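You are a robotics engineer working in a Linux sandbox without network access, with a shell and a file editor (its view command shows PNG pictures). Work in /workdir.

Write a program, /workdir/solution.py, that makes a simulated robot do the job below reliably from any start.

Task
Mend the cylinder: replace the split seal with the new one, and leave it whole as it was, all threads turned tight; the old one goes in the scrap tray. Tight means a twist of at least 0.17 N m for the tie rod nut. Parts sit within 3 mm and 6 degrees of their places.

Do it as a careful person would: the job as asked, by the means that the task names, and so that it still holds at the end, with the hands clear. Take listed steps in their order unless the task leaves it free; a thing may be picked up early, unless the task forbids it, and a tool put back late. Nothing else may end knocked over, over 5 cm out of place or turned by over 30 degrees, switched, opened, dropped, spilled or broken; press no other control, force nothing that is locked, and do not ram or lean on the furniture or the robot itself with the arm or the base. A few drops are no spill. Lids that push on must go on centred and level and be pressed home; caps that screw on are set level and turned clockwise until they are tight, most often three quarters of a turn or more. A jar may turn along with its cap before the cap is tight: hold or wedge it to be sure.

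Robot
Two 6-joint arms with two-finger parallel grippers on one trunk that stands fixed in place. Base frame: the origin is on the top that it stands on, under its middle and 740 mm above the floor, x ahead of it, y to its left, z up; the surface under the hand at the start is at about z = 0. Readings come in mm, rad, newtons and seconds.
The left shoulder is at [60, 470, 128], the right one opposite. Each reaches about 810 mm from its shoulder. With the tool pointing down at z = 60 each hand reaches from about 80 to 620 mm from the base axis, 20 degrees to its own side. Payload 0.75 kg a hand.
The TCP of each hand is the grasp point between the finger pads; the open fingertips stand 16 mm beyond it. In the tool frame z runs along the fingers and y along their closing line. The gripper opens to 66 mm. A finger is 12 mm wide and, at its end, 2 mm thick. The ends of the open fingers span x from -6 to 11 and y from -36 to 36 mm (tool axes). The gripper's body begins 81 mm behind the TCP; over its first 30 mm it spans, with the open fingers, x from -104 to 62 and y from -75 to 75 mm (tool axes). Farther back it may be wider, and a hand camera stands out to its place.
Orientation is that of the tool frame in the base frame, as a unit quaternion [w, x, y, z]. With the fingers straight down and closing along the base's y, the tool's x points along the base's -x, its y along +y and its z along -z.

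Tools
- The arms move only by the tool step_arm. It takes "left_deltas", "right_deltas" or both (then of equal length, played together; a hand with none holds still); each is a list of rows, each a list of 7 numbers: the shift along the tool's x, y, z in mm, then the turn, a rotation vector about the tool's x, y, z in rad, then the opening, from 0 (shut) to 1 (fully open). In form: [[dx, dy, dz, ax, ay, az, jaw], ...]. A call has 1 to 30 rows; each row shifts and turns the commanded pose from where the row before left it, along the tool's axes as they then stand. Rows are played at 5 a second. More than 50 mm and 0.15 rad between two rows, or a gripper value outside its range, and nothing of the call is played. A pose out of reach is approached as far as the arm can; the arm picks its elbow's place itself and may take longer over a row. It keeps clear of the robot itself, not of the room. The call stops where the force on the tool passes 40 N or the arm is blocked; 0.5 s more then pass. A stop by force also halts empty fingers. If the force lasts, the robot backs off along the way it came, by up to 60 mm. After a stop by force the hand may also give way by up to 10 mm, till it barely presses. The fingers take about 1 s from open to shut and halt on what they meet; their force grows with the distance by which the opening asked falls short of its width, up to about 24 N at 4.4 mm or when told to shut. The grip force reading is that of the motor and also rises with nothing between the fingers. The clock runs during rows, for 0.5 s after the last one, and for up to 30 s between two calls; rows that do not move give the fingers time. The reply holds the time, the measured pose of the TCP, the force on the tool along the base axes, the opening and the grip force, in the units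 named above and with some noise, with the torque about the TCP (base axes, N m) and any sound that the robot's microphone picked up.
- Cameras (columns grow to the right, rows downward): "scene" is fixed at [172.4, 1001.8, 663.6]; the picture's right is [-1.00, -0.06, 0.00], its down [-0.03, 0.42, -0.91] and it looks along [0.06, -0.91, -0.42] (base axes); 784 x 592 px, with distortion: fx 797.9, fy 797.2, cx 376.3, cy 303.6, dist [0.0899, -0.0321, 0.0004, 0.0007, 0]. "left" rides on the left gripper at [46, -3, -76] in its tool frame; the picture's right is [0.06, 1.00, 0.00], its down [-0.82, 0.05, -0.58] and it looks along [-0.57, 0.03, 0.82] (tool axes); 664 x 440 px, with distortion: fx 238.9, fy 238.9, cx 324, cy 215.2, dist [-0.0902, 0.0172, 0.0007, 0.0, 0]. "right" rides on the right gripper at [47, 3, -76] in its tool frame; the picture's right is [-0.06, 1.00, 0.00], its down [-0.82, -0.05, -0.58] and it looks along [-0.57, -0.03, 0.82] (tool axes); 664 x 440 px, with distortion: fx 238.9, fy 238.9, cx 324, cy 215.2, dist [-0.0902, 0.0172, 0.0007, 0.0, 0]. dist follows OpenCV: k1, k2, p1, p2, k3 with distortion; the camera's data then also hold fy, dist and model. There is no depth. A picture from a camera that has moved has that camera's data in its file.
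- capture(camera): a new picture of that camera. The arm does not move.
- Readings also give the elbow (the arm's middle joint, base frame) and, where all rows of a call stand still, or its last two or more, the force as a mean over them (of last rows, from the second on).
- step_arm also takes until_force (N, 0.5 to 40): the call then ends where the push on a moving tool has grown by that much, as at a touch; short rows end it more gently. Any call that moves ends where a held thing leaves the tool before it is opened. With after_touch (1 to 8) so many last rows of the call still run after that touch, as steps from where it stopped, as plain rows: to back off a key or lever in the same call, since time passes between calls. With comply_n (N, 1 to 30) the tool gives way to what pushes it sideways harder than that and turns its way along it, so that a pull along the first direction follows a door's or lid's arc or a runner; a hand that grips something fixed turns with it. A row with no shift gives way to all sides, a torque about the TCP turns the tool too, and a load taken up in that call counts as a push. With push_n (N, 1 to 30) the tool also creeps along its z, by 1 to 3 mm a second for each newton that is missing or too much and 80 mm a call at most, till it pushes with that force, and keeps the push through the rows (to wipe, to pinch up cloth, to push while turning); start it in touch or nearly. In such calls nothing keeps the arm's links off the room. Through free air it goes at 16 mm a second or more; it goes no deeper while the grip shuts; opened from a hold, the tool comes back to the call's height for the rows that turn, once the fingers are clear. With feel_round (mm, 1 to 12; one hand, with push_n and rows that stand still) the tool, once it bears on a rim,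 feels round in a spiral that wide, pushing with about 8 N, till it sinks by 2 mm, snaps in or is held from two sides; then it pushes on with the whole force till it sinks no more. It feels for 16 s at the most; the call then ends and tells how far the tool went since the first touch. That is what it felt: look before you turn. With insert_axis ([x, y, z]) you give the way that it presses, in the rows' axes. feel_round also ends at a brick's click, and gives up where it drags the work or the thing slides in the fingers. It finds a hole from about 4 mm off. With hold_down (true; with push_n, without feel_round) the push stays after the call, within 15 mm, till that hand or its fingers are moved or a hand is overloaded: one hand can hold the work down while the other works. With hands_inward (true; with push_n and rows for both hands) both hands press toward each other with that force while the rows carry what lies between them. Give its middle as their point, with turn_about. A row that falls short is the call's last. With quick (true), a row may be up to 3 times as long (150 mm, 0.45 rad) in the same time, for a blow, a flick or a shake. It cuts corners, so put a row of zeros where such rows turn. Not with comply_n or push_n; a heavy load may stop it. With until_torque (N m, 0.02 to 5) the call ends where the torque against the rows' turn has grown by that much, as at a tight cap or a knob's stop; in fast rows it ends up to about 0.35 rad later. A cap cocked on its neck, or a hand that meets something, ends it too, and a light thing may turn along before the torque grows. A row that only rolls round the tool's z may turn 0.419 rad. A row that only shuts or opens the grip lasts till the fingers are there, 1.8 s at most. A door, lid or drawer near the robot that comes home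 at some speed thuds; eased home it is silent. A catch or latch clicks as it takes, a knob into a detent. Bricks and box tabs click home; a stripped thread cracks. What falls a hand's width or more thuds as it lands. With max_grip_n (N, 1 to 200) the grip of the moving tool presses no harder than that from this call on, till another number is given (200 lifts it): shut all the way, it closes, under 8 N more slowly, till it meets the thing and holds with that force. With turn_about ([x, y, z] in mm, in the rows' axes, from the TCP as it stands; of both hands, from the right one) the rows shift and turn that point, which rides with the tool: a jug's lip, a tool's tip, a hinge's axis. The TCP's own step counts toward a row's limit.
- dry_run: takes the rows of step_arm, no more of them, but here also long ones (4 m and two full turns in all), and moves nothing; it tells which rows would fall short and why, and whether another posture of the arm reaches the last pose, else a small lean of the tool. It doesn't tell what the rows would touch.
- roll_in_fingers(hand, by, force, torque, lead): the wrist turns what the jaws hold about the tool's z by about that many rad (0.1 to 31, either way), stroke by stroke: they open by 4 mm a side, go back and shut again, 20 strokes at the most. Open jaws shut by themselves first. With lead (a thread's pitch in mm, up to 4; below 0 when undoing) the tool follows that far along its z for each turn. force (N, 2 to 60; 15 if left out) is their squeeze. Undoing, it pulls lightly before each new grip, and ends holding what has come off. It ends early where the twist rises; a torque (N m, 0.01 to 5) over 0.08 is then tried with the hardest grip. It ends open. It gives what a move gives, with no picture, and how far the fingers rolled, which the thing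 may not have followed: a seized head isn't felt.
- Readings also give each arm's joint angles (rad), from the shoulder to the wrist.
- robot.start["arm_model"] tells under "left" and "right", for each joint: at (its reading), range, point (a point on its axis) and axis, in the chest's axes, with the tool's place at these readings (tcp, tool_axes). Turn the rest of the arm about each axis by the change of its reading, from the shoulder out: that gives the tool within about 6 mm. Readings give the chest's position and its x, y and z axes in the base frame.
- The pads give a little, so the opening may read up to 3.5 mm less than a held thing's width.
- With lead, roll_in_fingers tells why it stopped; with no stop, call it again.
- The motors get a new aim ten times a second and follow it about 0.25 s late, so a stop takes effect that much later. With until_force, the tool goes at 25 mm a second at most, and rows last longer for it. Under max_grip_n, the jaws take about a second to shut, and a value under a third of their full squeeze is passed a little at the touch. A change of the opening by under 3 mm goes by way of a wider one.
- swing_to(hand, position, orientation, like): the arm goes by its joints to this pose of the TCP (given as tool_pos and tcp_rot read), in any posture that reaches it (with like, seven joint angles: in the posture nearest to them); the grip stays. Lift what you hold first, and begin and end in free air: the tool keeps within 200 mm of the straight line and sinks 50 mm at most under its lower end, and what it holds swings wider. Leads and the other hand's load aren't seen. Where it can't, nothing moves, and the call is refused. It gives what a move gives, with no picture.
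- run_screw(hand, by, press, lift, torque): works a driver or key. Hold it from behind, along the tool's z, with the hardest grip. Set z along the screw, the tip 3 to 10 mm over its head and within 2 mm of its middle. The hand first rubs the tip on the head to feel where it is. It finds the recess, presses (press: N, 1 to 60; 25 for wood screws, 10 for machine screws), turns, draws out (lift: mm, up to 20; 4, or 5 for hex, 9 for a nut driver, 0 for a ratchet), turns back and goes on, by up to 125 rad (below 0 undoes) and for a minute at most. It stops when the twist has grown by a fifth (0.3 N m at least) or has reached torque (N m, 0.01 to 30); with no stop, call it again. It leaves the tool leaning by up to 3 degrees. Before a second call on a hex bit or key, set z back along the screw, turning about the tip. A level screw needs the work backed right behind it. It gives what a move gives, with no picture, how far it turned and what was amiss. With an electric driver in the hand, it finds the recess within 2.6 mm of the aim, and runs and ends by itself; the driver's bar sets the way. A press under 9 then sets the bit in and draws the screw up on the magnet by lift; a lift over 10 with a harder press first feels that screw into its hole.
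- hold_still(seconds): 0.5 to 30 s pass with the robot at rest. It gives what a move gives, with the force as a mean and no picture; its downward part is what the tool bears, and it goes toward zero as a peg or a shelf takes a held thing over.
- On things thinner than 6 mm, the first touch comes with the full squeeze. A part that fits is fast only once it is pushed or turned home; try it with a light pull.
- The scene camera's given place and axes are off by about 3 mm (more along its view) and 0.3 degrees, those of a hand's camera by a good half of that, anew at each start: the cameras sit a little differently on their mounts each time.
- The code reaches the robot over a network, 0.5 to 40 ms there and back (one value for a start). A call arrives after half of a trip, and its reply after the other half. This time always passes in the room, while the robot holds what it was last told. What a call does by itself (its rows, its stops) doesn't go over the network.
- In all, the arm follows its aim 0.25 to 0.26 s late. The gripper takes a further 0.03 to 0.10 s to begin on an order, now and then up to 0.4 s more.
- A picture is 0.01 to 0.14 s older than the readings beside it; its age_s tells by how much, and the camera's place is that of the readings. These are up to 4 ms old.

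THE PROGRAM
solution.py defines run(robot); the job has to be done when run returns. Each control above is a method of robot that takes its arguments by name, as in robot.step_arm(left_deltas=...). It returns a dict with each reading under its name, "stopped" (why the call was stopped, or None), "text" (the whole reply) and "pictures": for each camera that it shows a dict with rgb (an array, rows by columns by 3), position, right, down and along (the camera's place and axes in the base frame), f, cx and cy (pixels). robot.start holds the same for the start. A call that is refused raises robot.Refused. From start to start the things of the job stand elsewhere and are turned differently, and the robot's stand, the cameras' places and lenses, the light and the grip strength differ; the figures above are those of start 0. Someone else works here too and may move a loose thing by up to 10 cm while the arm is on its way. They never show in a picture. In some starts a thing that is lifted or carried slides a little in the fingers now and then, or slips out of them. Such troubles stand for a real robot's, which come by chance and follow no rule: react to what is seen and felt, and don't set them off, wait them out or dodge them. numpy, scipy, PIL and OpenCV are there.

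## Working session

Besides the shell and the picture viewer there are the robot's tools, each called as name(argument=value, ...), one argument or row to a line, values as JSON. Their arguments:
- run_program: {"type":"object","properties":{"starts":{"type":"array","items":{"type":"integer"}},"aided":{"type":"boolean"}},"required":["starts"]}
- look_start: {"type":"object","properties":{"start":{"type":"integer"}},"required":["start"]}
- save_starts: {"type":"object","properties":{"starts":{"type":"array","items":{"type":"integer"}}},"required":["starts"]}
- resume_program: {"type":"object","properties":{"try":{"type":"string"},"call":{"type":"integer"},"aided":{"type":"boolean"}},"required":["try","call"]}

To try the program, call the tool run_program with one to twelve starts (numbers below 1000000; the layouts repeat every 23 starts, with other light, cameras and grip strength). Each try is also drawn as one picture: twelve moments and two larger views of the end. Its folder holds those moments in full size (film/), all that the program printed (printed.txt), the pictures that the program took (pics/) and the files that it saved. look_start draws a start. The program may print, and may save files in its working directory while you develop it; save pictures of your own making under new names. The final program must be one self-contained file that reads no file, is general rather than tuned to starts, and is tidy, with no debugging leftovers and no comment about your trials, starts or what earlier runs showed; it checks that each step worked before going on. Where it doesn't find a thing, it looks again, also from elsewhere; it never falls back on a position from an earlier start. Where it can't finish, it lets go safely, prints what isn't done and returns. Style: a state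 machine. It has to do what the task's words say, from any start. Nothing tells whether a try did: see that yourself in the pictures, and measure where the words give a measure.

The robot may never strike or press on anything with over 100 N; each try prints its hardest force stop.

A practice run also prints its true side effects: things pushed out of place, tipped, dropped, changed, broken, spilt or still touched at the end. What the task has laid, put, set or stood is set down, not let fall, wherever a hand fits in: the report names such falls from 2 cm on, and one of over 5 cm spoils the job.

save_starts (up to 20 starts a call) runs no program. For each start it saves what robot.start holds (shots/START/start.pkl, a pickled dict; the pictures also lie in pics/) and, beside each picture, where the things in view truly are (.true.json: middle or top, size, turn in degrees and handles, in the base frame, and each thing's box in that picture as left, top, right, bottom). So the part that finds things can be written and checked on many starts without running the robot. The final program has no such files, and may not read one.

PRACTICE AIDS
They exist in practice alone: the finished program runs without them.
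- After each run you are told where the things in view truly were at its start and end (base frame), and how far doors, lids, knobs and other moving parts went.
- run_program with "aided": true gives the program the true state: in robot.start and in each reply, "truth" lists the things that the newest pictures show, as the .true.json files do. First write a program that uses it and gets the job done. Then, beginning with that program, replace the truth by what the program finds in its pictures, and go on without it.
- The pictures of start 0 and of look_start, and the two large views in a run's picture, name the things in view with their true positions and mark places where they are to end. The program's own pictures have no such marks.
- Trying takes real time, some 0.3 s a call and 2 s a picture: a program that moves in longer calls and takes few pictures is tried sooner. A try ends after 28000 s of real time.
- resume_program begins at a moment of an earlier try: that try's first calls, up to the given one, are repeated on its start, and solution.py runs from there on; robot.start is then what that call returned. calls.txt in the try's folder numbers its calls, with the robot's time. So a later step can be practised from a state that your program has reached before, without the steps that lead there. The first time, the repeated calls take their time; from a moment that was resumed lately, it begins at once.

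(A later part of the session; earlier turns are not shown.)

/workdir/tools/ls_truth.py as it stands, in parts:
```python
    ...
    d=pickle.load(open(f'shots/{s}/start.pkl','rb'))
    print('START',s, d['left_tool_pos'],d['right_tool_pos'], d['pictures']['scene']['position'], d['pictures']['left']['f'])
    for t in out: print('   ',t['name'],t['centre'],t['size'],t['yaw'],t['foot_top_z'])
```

View /workdir/v/m_scene.png

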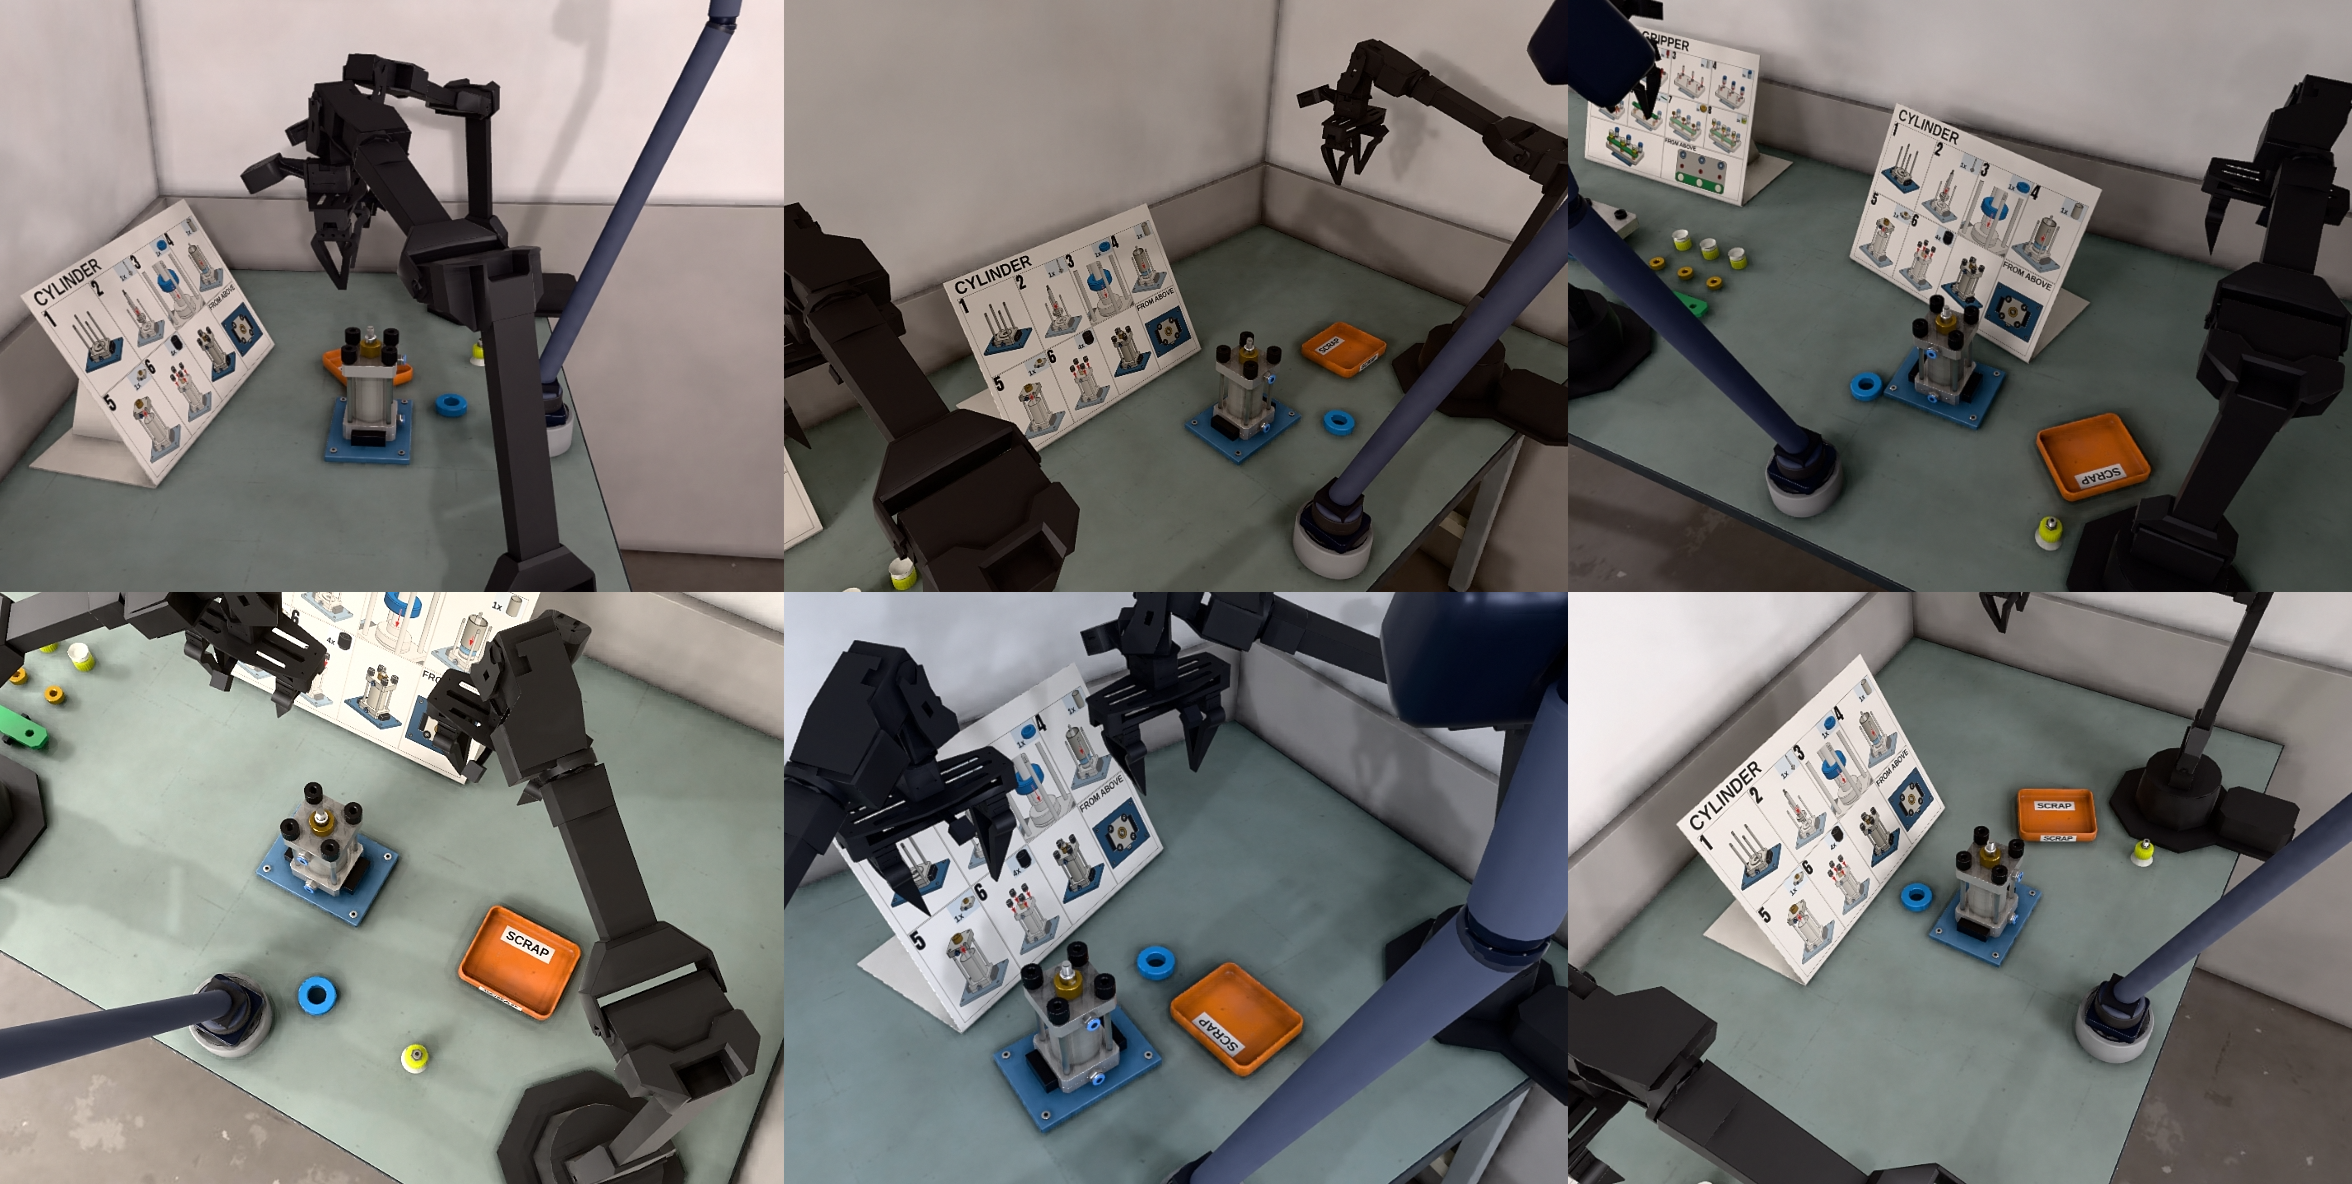

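```bash
cd /workdir; cat > tools/base.py <<'E'
import numpy as np, pickle, time, os
from scipy.spatial.transform import Rotation as Rot
def q2R(q): return Rot.from_quat([q[1],q[2],q[3],q[0]]).as_matrix()
def R2q(R):
    x,y,z,w=Rot.from_matrix(R).as_quat(); return [w,x,y,z]
DOWN=np.array([[-1.,0,0],[0,1,0],[0,0,-1]])
def Rz(a): return Rot.from_rotvec([0,0,a]).as_matrix()
def Ry(a): return Rot.from_rotvec([0,a,0]).as_matrix()
def Rx(a): return Rot.from_rotvec([a,0,0]).as_matrix()
class Arm:
    def __init__(s,robot,side):
        s.robot=robot; s.side=side; s.last=robot.start
        s.p,s.R=s.pose(); s.jaw=robot.start[side+'_width']/66
        s.jaw=min(1,s.jaw)
    def pose(s):
        return np.array(s.last[s.side+'_tool_pos'],float), q2R(s.last[s.side+'_tcp_rot'])
    def step(s,rows,**kw):
        s.last=s.robot.step_arm(**{s.side+'_deltas':[[float(v) for v in r] for r in rows]},**kw)
        return s.last
    def rows_to(s,p,R,jaw=None,mm=25,rad=0.12):
        if jaw is not None: s.jaw=jaw
        p=np.array(p,float); rv=Rot.from_matrix(s.R.T@R).as_rotvec()
        n=max(1,int(np.ceil(max(np.linalg.norm(p-s.p)/mm,np.linalg.norm(rv)/rad))))
        rows=[]; d=(p-s.p)/n; Rc=s.R
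        for i in range(n):
            rows.append([*(Rc.T@d),*(rv/n),s.jaw]); Rc=Rc@Rot.from_rotvec(rv/n).as_matrix()
        s.p,s.R=p,R
        return rows
    def go(s,p,R=None,jaw=None,mm=25,rad=0.12,**kw):
        rows=s.rows_to(p,s.R if R is None else R,jaw,mm,rad)
        for i in range(0,len(rows),30): r=s.step(rows[i:i+30],**kw)
        return r
    def report(s,tag=''):
        p,R=s.pose(); r=s.last
        print(tag,'t',r['time_s'],'cmd',s.p.round(1),'meas-cmd',(p-s.p).round(1),'rot(base,deg)',np.degrees(Rot.from_matrix(R@s.R.T).as_rotvec()).round(2),'F',r[s.side+'_ft_force'],'M',r[s.side+'_moment'],'w',r[s.side+'_width'],'g',r[s.side+'_grasp_force'],'stop',r['stopped'])
E
cat > solution.py <<'E'
import sys, os
print(os.getcwd(), os.listdir('.'))
sys.path.insert(0,'/workdir/tools')
from base import *
def run(robot):
    print([a for a in dir(robot) if not a.startswith('_')])
    print(robot.start.get('truth'))
    a=Arm(robot,'right'); l=Arm(robot,'left')
    log=[]
    def cap(c,tag):
        t=time.time()
        r=robot.capture(camera=c); print('cap',tag,time.time()-t, list(r['pictures'])); log.append((tag,r)); return r
    t=time.time()
    r=l.go([280,300,304]); print(time.time()-t); print(r['text']); print(r.keys(), list(r['pictures']))
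    l.report('left')
    r=cap('right','a'); print(r['text']); print(r.keys())
    # look at leaflet
    a.go([400,-100,250],Rz(-0.19)@Ry(-0.2)@DOWN); a.report('leaf'); cap('right','leaf')
    a.go([400,-180,200],Rz(-0.19)@Ry(-0.2)@DOWN); a.report('leaf'); cap('right','leaf')
    a.go([420,-30,220],Rz(-0.19)@Ry(-0.2)@DOWN); a.report('leaf'); cap('right','leaf')
    a.go([300,-50,250],DOWN); a.report('')
    a.go([243,0,230],DOWN); a.report('above'); cap('right','above')
    a.go([243,0,200],DOWN); a.report('above'); cap('right','above')
    a.go([243,0,200],DOWN); a.report('above')
    a.go([243,0,200],Rz(1.57)@DOWN); a.report('above'); cap('right','above')
    a.go([243,-120,200],Rz(1.57)@DOWN); a.report('side');
    a.go([243,-120,120],Rz(1.57)@DOWN); a.report('side'); cap('right','side')
    cap('scene','s')
    pickle.dump(log,open('log.pkl','wb'))
E
```

```text
(no output)
```

run_program(
  starts=[0],
  aided=true,
)

```text
start 0: the program ran to its end; ended at 19 s after 20 calls; force stops 0; side effects: none; picture: runs/002_start0/film.png
truly, at the start (base frame, mm): piston rod middle [243.0, 0.0, 98.0], turned -90.0 degrees; new seal middle [122.0, -71.0, 7.0], turned -128.0 degrees; cylinder barrel middle [243.0, 0.0, 74.0], turned -90.0 degrees; cylinder head middle [237.0, 0.0, 129.0], turned -90.0 degrees; tie rod nut middle [215.0, 28.0, 143.0], turned -90.0 degrees; tie rod nut middle [271.0, 28.0, 143.0], turned -90.0 degrees; tie rod nut middle [215.0, -28.0, 143.0], turned -90.0 degrees; tie rod nut middle [271.0, -28.0, 143.0], turned -90.0 degrees; scrap tray top [262.0, -176.0, 4.0], turned -56.0 degrees; scrap tray middle [262.0, -176.0, 11.0], turned -56.0 degrees; yellow-capped suction cup middle [68.0, -230.0, 22.0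], turned -80.0 degrees; leaflet middle [571.0, -73.0, 133.0], turned -101.0 degrees
truly, at the end (base frame, mm): piston rod middle [243.0, 0.0, 98.0], turned -90.0 degrees; new seal middle [122.0, -71.0, 7.0], turned -128.0 degrees; cylinder barrel middle [243.0, 0.0, 74.0], turned -90.0 degrees; cylinder head middle [237.0, 0.0, 129.0], turned -90.0 degrees; tie rod nut middle [215.0, 28.0, 143.0], turned -90.0 degrees; tie rod nut middle [271.0, 28.0, 143.0], turned -90.0 degrees; tie rod nut middle [215.0, -28.0, 143.0], turned -90.0 degrees; tie rod nut middle [271.0, -28.0, 143.0], turned -90.0 degrees; scrap tray top [262.0, -176.0, 4.0], turned -56.0 degrees; scrap tray middle [262.0, -176.0, 11.0], turned -56.0 degrees; yellow-capped suction cup middle [68.0, -230.0, 22.0], turned -80.0 degrees; leaflet middle [571.0, -73.0, 133.0], turned -101.0 degrees; brass stem nut middle [278.0, 480.0, 7.0], turned -90.0 degrees; bellows cup middle [348.0, 480.0, 15.0], turned -90.0 degrees; brass stem nut middle [278.0, 545.0, 7.0], turned -90.0 degrees; bellows cup middle [348.0, 545.0, 15.0], turned -90.0 degrees
ft_moment', 'left_width', 'left_grasp_force', 'left_joint angles', 'left_elbow', 'right_tool_pos', 'right_tcp_rot', 'right_ft_force', 'right_moment', 'right_width', 'right_grasp_force', 'right_joint angles', 'right_elbow', "left joints allow a turn about the tool's z of", 'chest position', 'chest axes', 'truth', 'pictures']) []
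left t 2.4 cmd [280. 300. 304.] meas-cmd [ 2.8 -1.4 -2.8] rot(base,deg) [0.23 0.69 0.  ] F [7.5, -6.1, 6.9] M [0.28, 0.26, 0.04] w 65.8 g 0.1 stop None
cap a 1.3179347515106201 ['right']
taken
dict_keys(['stopped', 'text', 'taken', 'truth', 'pictures'])
leaf t 4.2 cmd [ 400. -100.  250.] meas-cmd [-2.9 -0.7  2.3] rot(base,deg) [0.06 0.62 0.5 ] F [-12.0, -14.3, -7.3] M [-0.26, 0.32, -0.02] w 65.7 g 0.1 stop None
cap leaf 1.301344871520996 ['right']
leaf t 5.6 cmd [ 400. -180.  200.] meas-cmd [ 1.5  2.1 -7. ] rot(base,deg) [-0.63  1.14 -0.15] F [10.3, 10.8, 4.8] M [-0.25, 0.15, -0.08] w 65.7 g 0.0 stop None
cap leaf 1.7296278476715088 ['right']
leaf t 7.5 cmd [420. -30. 220.] meas-cmd [ -1.9 -19.8  -7.7] rot(base,deg) [-0.42  0.89 -0.24] F [-1.1, -3.1, -0.2] M [-0.17, 0.26, 0.01] w 65.7 g 0.1 stop None
cap leaf 1.2201809883117676 ['right']
 t 9.3 cmd [300. -50. 250.] meas-cmd [  0.9 -15.2 -16.7] rot(base,deg) [-1.26  0.57 -0.34] F [6.9, 10.5, 2.7] M [0.27, -0.29, -0.02] w 65.7 g 0.1 stop None
above t 10.7 cmd [243.   0. 230.] meas-cmd [ -1.3 -21.   -1. ] rot(base,deg) [-0.11  0.    0.11] F [-6.2, -16.9, -8.3] M [-0.19, 0.14, 0.03] w 65.7 g 0.1 stop None
cap above 1.6683378219604492 ['right']
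above t 11.6 cmd [243.   0. 200.] meas-cmd [ -1.5 -17.1  -7.2] rot(base,deg) [-0.57  0.23  0.11] F [6.3, 11.6, 5.3] M [-0.25, 0.18, 0.06] w 65.7 g 0.2 stop None
cap above 1.1544158458709717 ['right']
above t 12.3 cmd [243.   0. 200.] meas-cmd [ -1.6 -17.   -7.4] rot(base,deg) [-0.46  0.23  0.11] F [4.6, 10.7, 4.8] M [-0.29, 0.21, 0.02] w 65.7 g 0.1 stop None
above t 15.8 cmd [243.   0. 200.] meas-cmd [ -1.2 -17.5  -7.6] rot(base,deg) [-0.73 -0.08 -0.36] F [-0.4, -4.4, -2.7] M [-0.02, -0.04, -0.04] w 65.7 g 0.2 stop None
cap above 2.013838768005371 ['right']
side t 17.3 cmd [ 243. -120.  200.] meas-cmd [ -1.3 -15.6  -8.7] rot(base,deg) [-0.81  0.16  0.13] F [5.2, 11.5, 4.2] M [-0.31, 0.07, -0.04] w 65.7 g 0.1 stop None
side t 18.6 cmd [ 243. -120.  120.] meas-cmd [ -1.7 -17.2   3.8] rot(base,deg) [ 0.57 -0.57  0.21] F [0.3, 1.0, 4.9] M [-0.33, 0.1, 0.02] w 65.7 g 0.2 stop None
cap side 1.358241319656372 ['right']
cap s 1.6526641845703125 ['scene']
```

```bash
cd /workdir; ls -R runs/002_start0 | head -60; head -c 6000 runs/002_start0/printed.txt; cat runs/002_start0/calls.txt | head -30
```

```text
runs/002_start0:
calls.txt
film
film.png
log.pkl
pics
printed.txt
solution.py

runs/002_start0/film:
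00_0s.png
01_0s.png
02_6s.png
03_6s.png
04_11s.png
05_11s.png
06_16s.png
07_16s.png
08_19s.png
09_19s.png
10_19s.png
11_19s.png

runs/002_start0/pics:
000_left.json
000_left.png
000_right.json
000_right.png
000_scene.json
000_scene.png
002_right.json
002_right.png
004_right.json
004_right.png
007_right.json
007_right.png
009_right.json
009_right.png
013_right.json
013_right.png
015_right.json
015_right.png
019_right.json
019_right.png
022_right.json
022_right.png
023_scene.json
023_scene.png
/workdir/runs/002_start0 ['.link', 'solution.py', 'printed.txt', 'pics']
['Refused', 'start']
[{'name': 'piston rod', 'centre': [243.0, 0.0, 98.0], 'size': [49.0, 49.0, 152.0], 'yaw': -90.0, 'tilt': 0, 'foot_top_z': [22.0, 174.0]}, {'name': 'new seal', 'centre': [122.0, -71.0, 7.0], 'size': [49.0, 48.0, 14.0], 'yaw': -128.0, 'tilt': 0, 'foot_top_z': [0.0, 14.0]}, {'name': 'cylinder barrel', 'centre': [243.0, 0.0, 74.0], 'size': [56.0, 56.0, 80.0], 'yaw': -90.0, 'tilt': 0, 'foot_top_z': [34.0, 114.0]}, {'name': 'cylinder head', 'centre': [237.0, 0.0, 129.0], 'size': [76.0, 88.0, 39.0], 'yaw': -90.0, 'tilt': 0, 'foot_top_z': [110.0, 149.0]}, {'name': 'tie rod nut', 'centre': [215.0, 28.0, 143.0], 'size': [23.0, 22.0, 22.0], 'yaw': -90.0, 'tilt': 0, 'foot_top_z': [132.0, 154.0]}, {'name': 'tie rod nut', 'centre': [271.0, 28.0, 143.0], 'size': [23.0, 22.0, 22.0], 'yaw': -90.0, 'tilt': 0, 'foot_top_z': [132.0, 154.0]}, {'name': 'tie rod nut', 'centre': [215.0, -28.0, 143.0], 'size': [23.0, 22.0, 22.0], 'yaw': -90.0, 'tilt': 0, 'foot_top_z': [132.0, 154.0]}, {'name': 'tie rod nut', 'centre': [271.0, -28.0, 143.0], 'size': [23.0, 22.0, 22.0], 'yaw': -90.0, 'tilt': 0, 'foot_top_z': [132.0, 154.0]}, {'name': 'scrap tray', 'top': [262.0, -176.0, 4.0], 'size': [118.0, 98.0], 'yaw': -56.0}, {'name':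 'scrap tray', 'centre': [262.0, -176.0, 11.0], 'size': [130.0, 110.0, 22.0], 'yaw': -56.0, 'tilt': 0, 'foot_top_z': [0.0, 22.0]}, {'name': 'yellow-capped suction cup', 'centre': [68.0, -230.0, 22.0], 'size': [36.0, 36.0, 43.0], 'yaw': -80.0, 'tilt': 0, 'foot_top_z': [0.0, 43.0]}, {'name': 'leaflet', 'centre': [571.0, -73.0, 133.0], 'size': [420.0, 193.0, 265.0], 'yaw': -101.0, 'tilt': 0, 'foot_top_z': [0.0, 265.0]}]
1.7311406135559082
time_s: 2.4
left_tool_pos: [282.8, 298.6, 301.2]
left_tcp_rot: [-0.009, 0.001, 1.0, 0.006]
left_ft_force: [7.5, -6.1, 6.9]
left_moment: [0.28, 0.26, 0.04]
left_width: 65.8
left_grasp_force: 0.1
left_joint angles: [0.654, -0.218, 0.0, 1.564, 0.002, 1.819, 0.653]
left_elbow: [52.8, 473.7, 431.6]
right_tool_pos: [262.5, -124.0, 304.2]
right_tcp_rot: [-0.004, -0.001, 1.0, -0.004]
right_ft_force: [-0.2, -0.3, -0.6]
right_moment: [-0.09, -0.04, -0.02]
right_width: 65.7
right_grasp_force: 0.0
right_joint angles: [1.04, 0.199, 0.0, 1.054, 0.002, 1.899, 1.038]
right_elbow: [117.8, -370.1, 408.1]
left joints allow a turn about the tool's z of: [3.665, -2.269]
chest position: [-0.1, 0.2, 127.9]
chest axes: [[1.0, 0.0, 0.0], [0.0, 1.0, 0.0], [0.0, 0.0, 1.0]]
dict_keys(['stopped', 'text', 'time_s', 'left_tool_pos', 'left_tcp_rot', 'left_ft_force', 'left_moment', 'left_width', 'left_grasp_force', 'left_joint angles', 'left_elbow', 'right_tool_pos', 'right_tcp_rot', 'right_ft_force', 'right_moment', 'right_width', 'right_grasp_force', 'right_joint angles', 'right_elbow', "left joints allow a turn about the tool's z of", 'chest position', 'chest axes', 'truth', 'pictures']) []
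left t 2.4 cmd [280. 300. 304.] meas-cmd [ 2.8 -1.4 -2.8] rot(base,deg) [0.23 0.69 0.  ] F [7.5, -6.1, 6.9] M [0.28, 0.26, 0.04] w 65.8 g 0.1 stop None
cap a 1.3179347515106201 ['right']
taken
dict_keys(['stopped', 'text', 'taken', 'truth', 'pictures'])
leaf t 4.2 cmd [ 400. -100.  250.] meas-cmd [-2.9 -0.7  2.3] rot(base,deg) [0.06 0.62 0.5 ] F [-12.0, -14.3, -7.3] M [-0.26, 0.32, -0.02] w 65.7 g 0.1 stop None
cap leaf 1.301344871520996 ['right']
leaf t 5.6 cmd [ 400. -180.  200.] meas-cmd [ 1.5  2.1 -7. ] rot(base,deg) [-0.63  1.14 -0.15] F [10.3, 10.8, 4.8] M [-0.25, 0.15, -0.08] w 65.7 g 0.0 stop None
cap leaf 1.7296278476715088 ['right']
leaf t 7.5 cmd [420. -30. 220.] meas-cmd [ -1.9 -19.8  -7.7] rot(base,deg) [-0.42  0.89 -0.24] F [-1.1, -3.1, -0.2] M [-0.17, 0.26, 0.01] w 65.7 g 0.1 stop None
cap leaf 1.2201809883117676 ['right']
 t 9.3 cmd [300. -50. 250.] meas-cmd [  0.9 -15.2 -16.7] rot(base,deg) [-1.26  0.57 -0.34] F [6.9, 10.5, 2.7] M [0.27, -0.29, -0.02] w 65.7 g 0.1 stop None
above t 10.7 cmd [243.   0. 230.] meas-cmd [ -1.3 -21.   -1. ] rot(base,deg) [-0.11  0.    0.11] F [-6.2, -16.9, -8.3] M [-0.19, 0.14, 0.03] w 65.7 g 0.1 stop None
cap above 1.6683378219604492 ['right']
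above t 11.6 cmd [243.   0. 200.] meas-cmd [ -1.5 -17.1  -7.2] rot(base,deg) [-0.57  0.23  0.11] F [6.3, 11.6, 5.3] M [-0.25, 0.18, 0.06] w 65.7 g 0.2 stop None
cap above 1.1544158458709717 ['right']
above t 12.3 cmd [243.   0. 200.] meas-cmd [ -1.6 -17.   -7.4] rot(base,deg) [-0.46  0.23  0.11] F [4.6, 10.7, 4.8] M [-0.29, 0.21, 0.02] w 65.7 g 0.1 stop None
above t 15.8 cmd [243.   0. 200.] meas-cmd [ -1.2 -17.5  -7.6] rot(base,deg) [-0.73 -0.08 -0.36] F [-0.4, -4.4, -2.7] M [-0.02, -0.04, -0.04] w 65.7 g 0.2 stop None
cap above 2.013838768005371 ['right']
side t 17.3 cmd [ 243. -120.  200.] meas-cmd [ -1.3 -15.6  -8.7] rot(base,deg) [-0.81  0.16  0.13] F [5.2, 11.5, 4.2] M [-0.31, 0.07, -0.04] w 65.7 g 0.1 stop None
side t 18.6 cmd [ 243. -120.  120.] meas-cmd [ -1.7 -17.2   3.8] rot(base,deg) [ 0.57 -0.57  0.21] F [0.3, 1.0, 4.9] M [-0.33, 0.1, 0.02] w 65.7 g 0.2 stop None
cap side 1.358241319656372 ['right']
cap s 1.6526641845703125 ['scene']
1 2.4 s step_arm
2 2.4 s capture
3 4.2 s step_arm
4 4.3 s capture
5 5.6 s step_arm
6 5.6 s capture
7 7.5 s step_arm
8 7.6 s capture
9 9.3 s step_arm
10 10.7 s step_arm
11 10.7 s capture
12 11.6 s step_arm
13 11.6 s capture
14 12.3 s step_arm
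15 15.8 s step_arm
16 15.8 s capture
17 17.3 s step_arm
18 18.6 s step_arm
19 18.7 s capture
20 18.7 s capture
```

```bash
cd /workdir; cat > tools/mont.py <<'E'
import sys
from PIL import Image, ImageDraw
# usage: mont.py out cols scale [crop=l,t,r,b] files...
out=sys.argv[1]; cols=int(sys.argv[2]); sc=float(sys.argv[3]); fs=sys.argv[4:]
crop=None
if fs[0].startswith('crop='): crop=tuple(int(v) for v in fs[0][5:].split(',')); fs=fs[1:]
ims=[]
for f in fs:
    im=Image.open(f).convert('RGB')
    if crop: im=im.crop(crop)
    im=im.resize((int(im.width*sc),int(im.height*sc)),Image.BICUBIC)
    ImageDraw.Draw(im).text((3,3),f.split('/')[-1],fill=(255,255,0)); ims.append(im)
w=max(i.width for i in ims); h=max(i.height for i in ims)
M=Image.new('RGB',(w*cols,h*((len(ims)+cols-1)//cols)))
for i,im in enumerate(ims): M.paste(im,((i%cols)*w,(i//cols)*h))
M.save(out)
E
P=runs/002_start0/pics; python3 tools/mont.py v/a.png 2 1.0 $P/004_right.png $P/007_right.png $P/009_right.png $P/015_right.png $P/019_right.png $P/022_right.png
```

```text
(no output)
```

View /workdir/v/a.png

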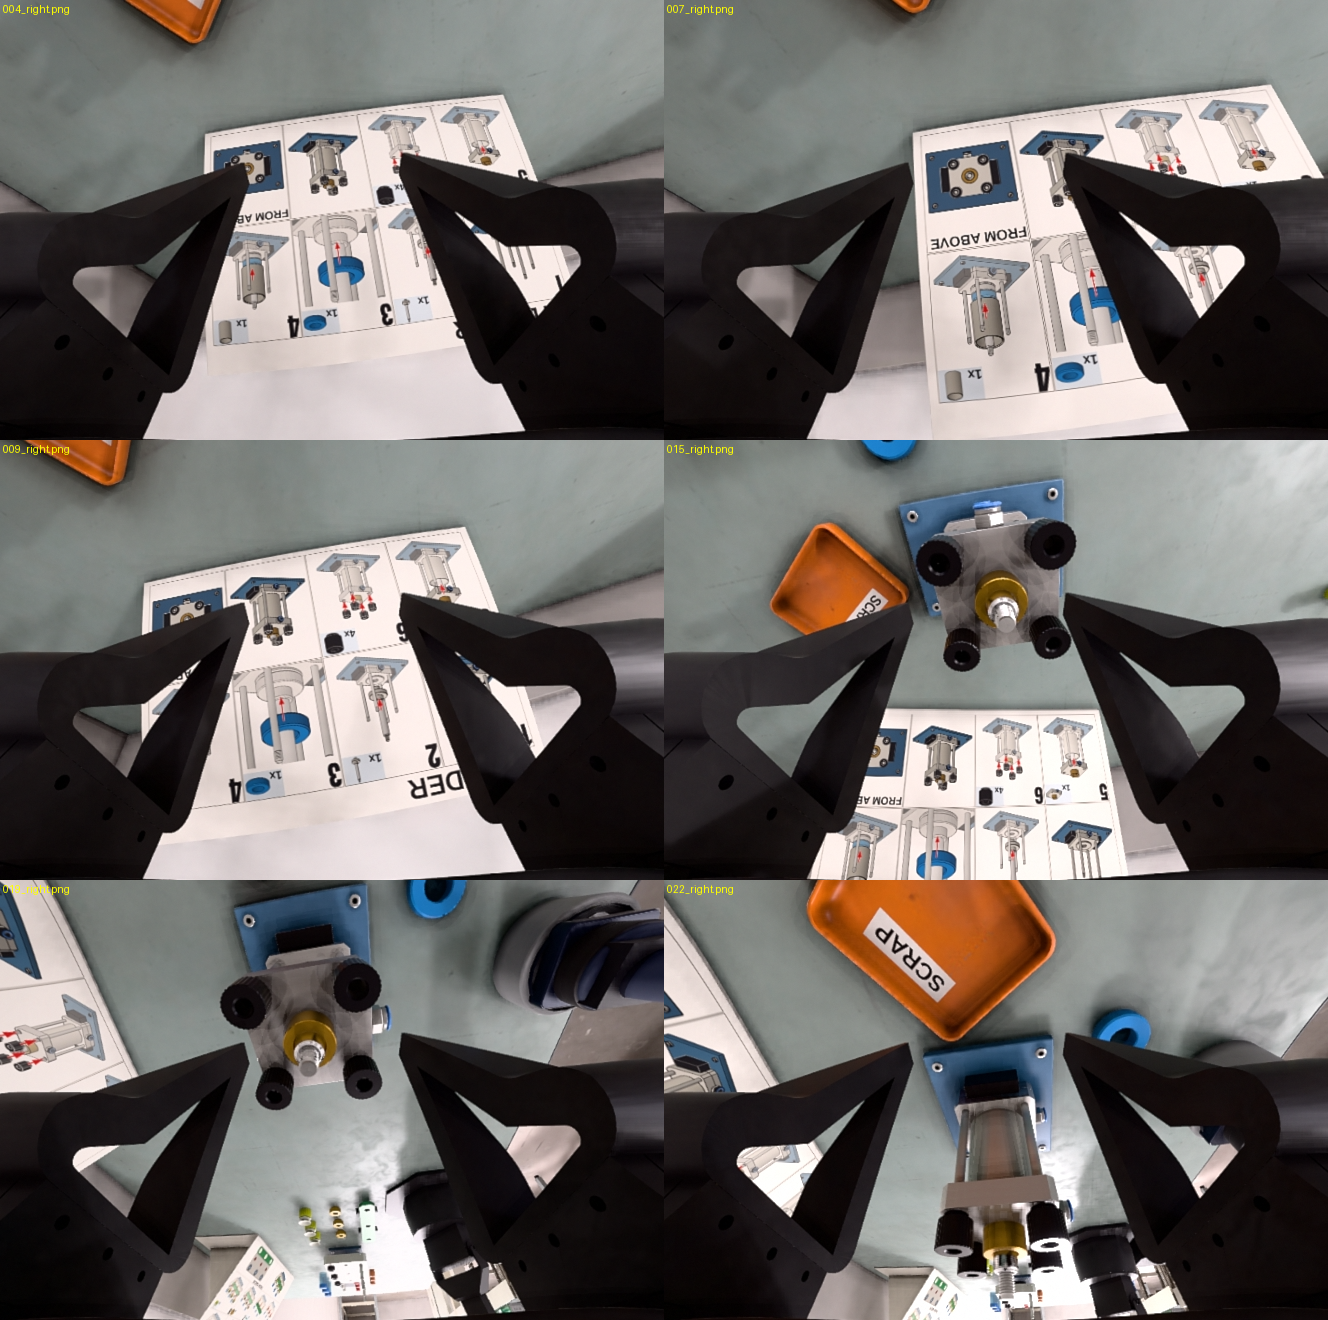

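```bash
cd /workdir; python3 -c "
from PIL import Image
P='runs/002_start0/pics/'
a=Image.open(P+'009_right.png').crop((200,90,480,370)).rotate(180).resize((840,840),Image.LANCZOS)
b=Image.open(P+'007_right.png').crop((230,90,510,410)).rotate(180).resize((735,840),Image.LANCZOS)
M=Image.new('RGB',(1575,840)); M.paste(a,(0,0)); M.paste(b,(840,0)); M.save('v/a.png')
a=Image.open(P+'015_right.png').crop((220,20,440,240)).resize((770,770),Image.LANCZOS)
b=Image.open(P+'022_right.png').crop((210,150,500,440)).resize((770,770),Image.LANCZOS)
M=Image.new('RGB',(1540,770)); M.paste(a,(0,0)); M.paste(b,(770,0)); M.save('v/b.png')
"
```

```text
(no output)
```

View /workdir/v/a.png

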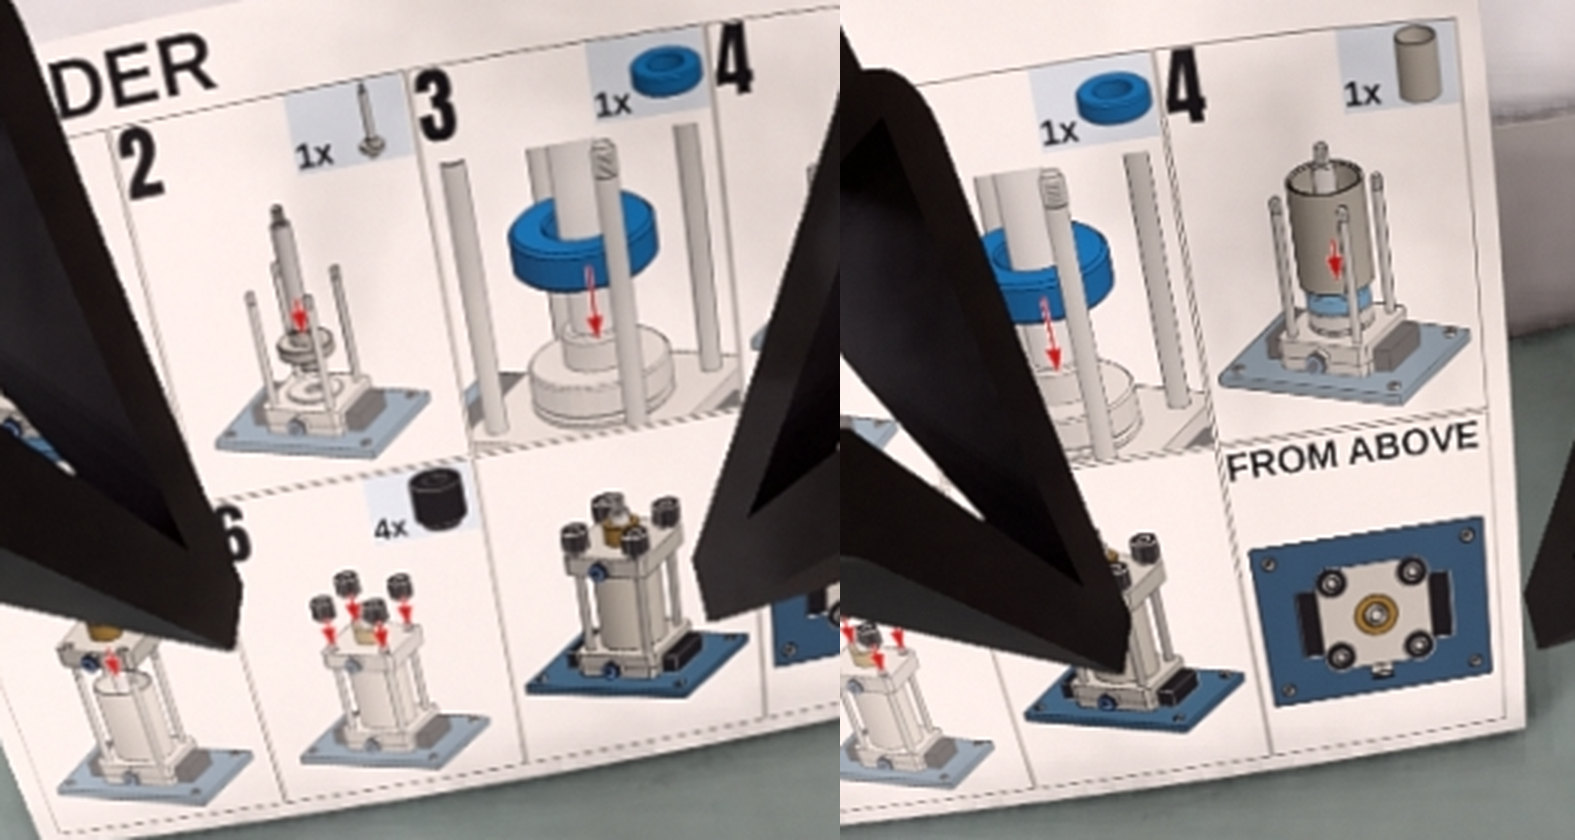

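View /workdir/v/b.png

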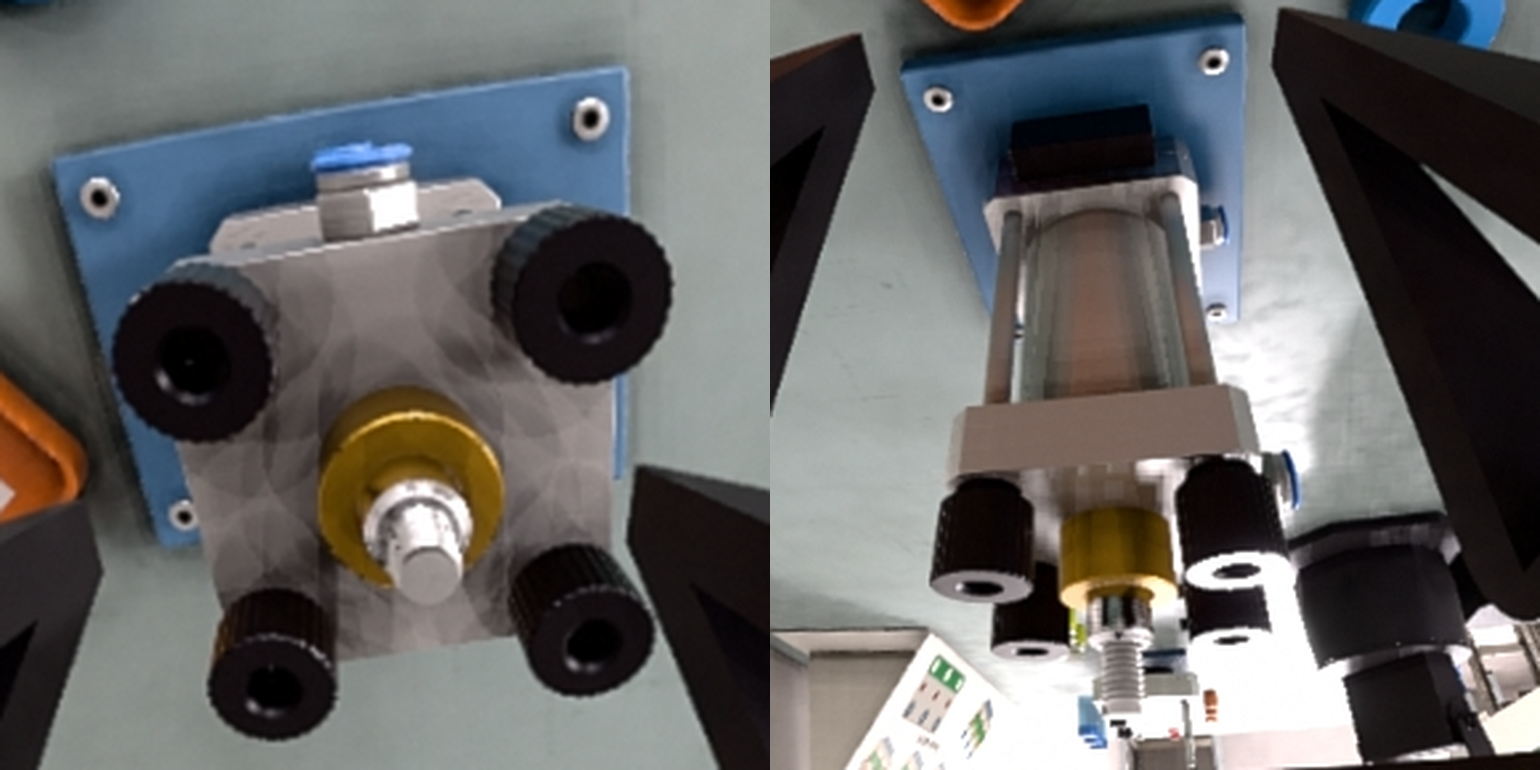

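```bash
cd /workdir
cat > solution.py <<'E'
import sys, os
sys.path.insert(0,'/workdir/tools')
from base import *
def run(robot):
    T={t['name']:t for t in robot.start['truth']}
    c=np.array(T['piston rod']['centre'][:2]+[0.])
    a=Arm(robot,'right'); l=Arm(robot,'left')
    log=[]; rng=np.random.default_rng(1)
    def slim(r): return {k:v for k,v in r.items() if k not in('pictures','truth','text')}
    def go(*x,**k):
        r=a.go(*x,**k); log.append(('move',a.p.copy(),a.R.copy(),slim(r)))
        if r['stopped'] or 'short' in r['text'] or 'reach' in r['text']: print(r['stopped'], r['text'][-300:])
    def cap():
        r=robot.capture(camera='right'); log.append(('pic',r['pictures']['right']))
    l.go([280,400,304])
    print(robot.dry_run(right_deltas=[[0,0,10,0,0,0,1]]))
    print(robot.dry_run(right_deltas=[[0,400,10,0,0,0,1]]))
    go([243,-200,260],DOWN)
    # friction test
    p0=np.array([243,-200,240.])
    for ax in range(3):
        for d in [1]*10+[-1]*20+[1]*10:
            p=a.p.copy(); p[ax]+=d; go(p)
    for i in range(60):
        go(p0+rng.normal(0,[2,8,25][i%3],3).clip(-40,40),Rot.from_rotvec(rng.normal(0,[.01,.03,.08][i%3],3)).as_matrix()@DOWN)
    go(p0,DOWN)
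    for yaw in [0,0.8,1.6,2.4,1.2,-0.8]:
        for dx,dy,z in [(0,-20,230),(20,-28,200),(-28,-10,205)]:
            go(c+[dx,dy,z],Rz(yaw)@DOWN); cap()
    go(c+[0,-110,230],Rz(1.57)@DOWN); cap()
    go(c+[0,-110,130],Rz(1.57)@DOWN); cap()
    go(c+[-60,-110,130],Rz(1.0)@DOWN); cap()
    go(c+[60,-110,130],Rz(2.1)@DOWN); cap()
    go(c+[0,-110,130],Rz(1.57)@DOWN)
    for jaw in [0,0.2,0.4,0.6,0.8,1.0]:
        go(a.p,jaw=jaw); a.step([[0,0,0,0,0,0,jaw]]*4); log.append(('move',a.p.copy(),a.R.copy(),slim(a.last))); cap(); a.report('jaw')
    go(c+[-70,-100,150],Rz(0.9)@Ry(-0.6)@DOWN); cap()
    go(c+[-70,-100,110],Rz(0.9)@Ry(-1.0)@DOWN); cap()
    go(c+[-60,-60,80],Rz(0.785)@Ry(-1.15)@DOWN); cap(); a.report('tilt')
    r=robot.capture(camera='scene')
    pickle.dump((slim(robot.start),log),open('log.pkl','wb'))
E
```

```text
(no output)
```

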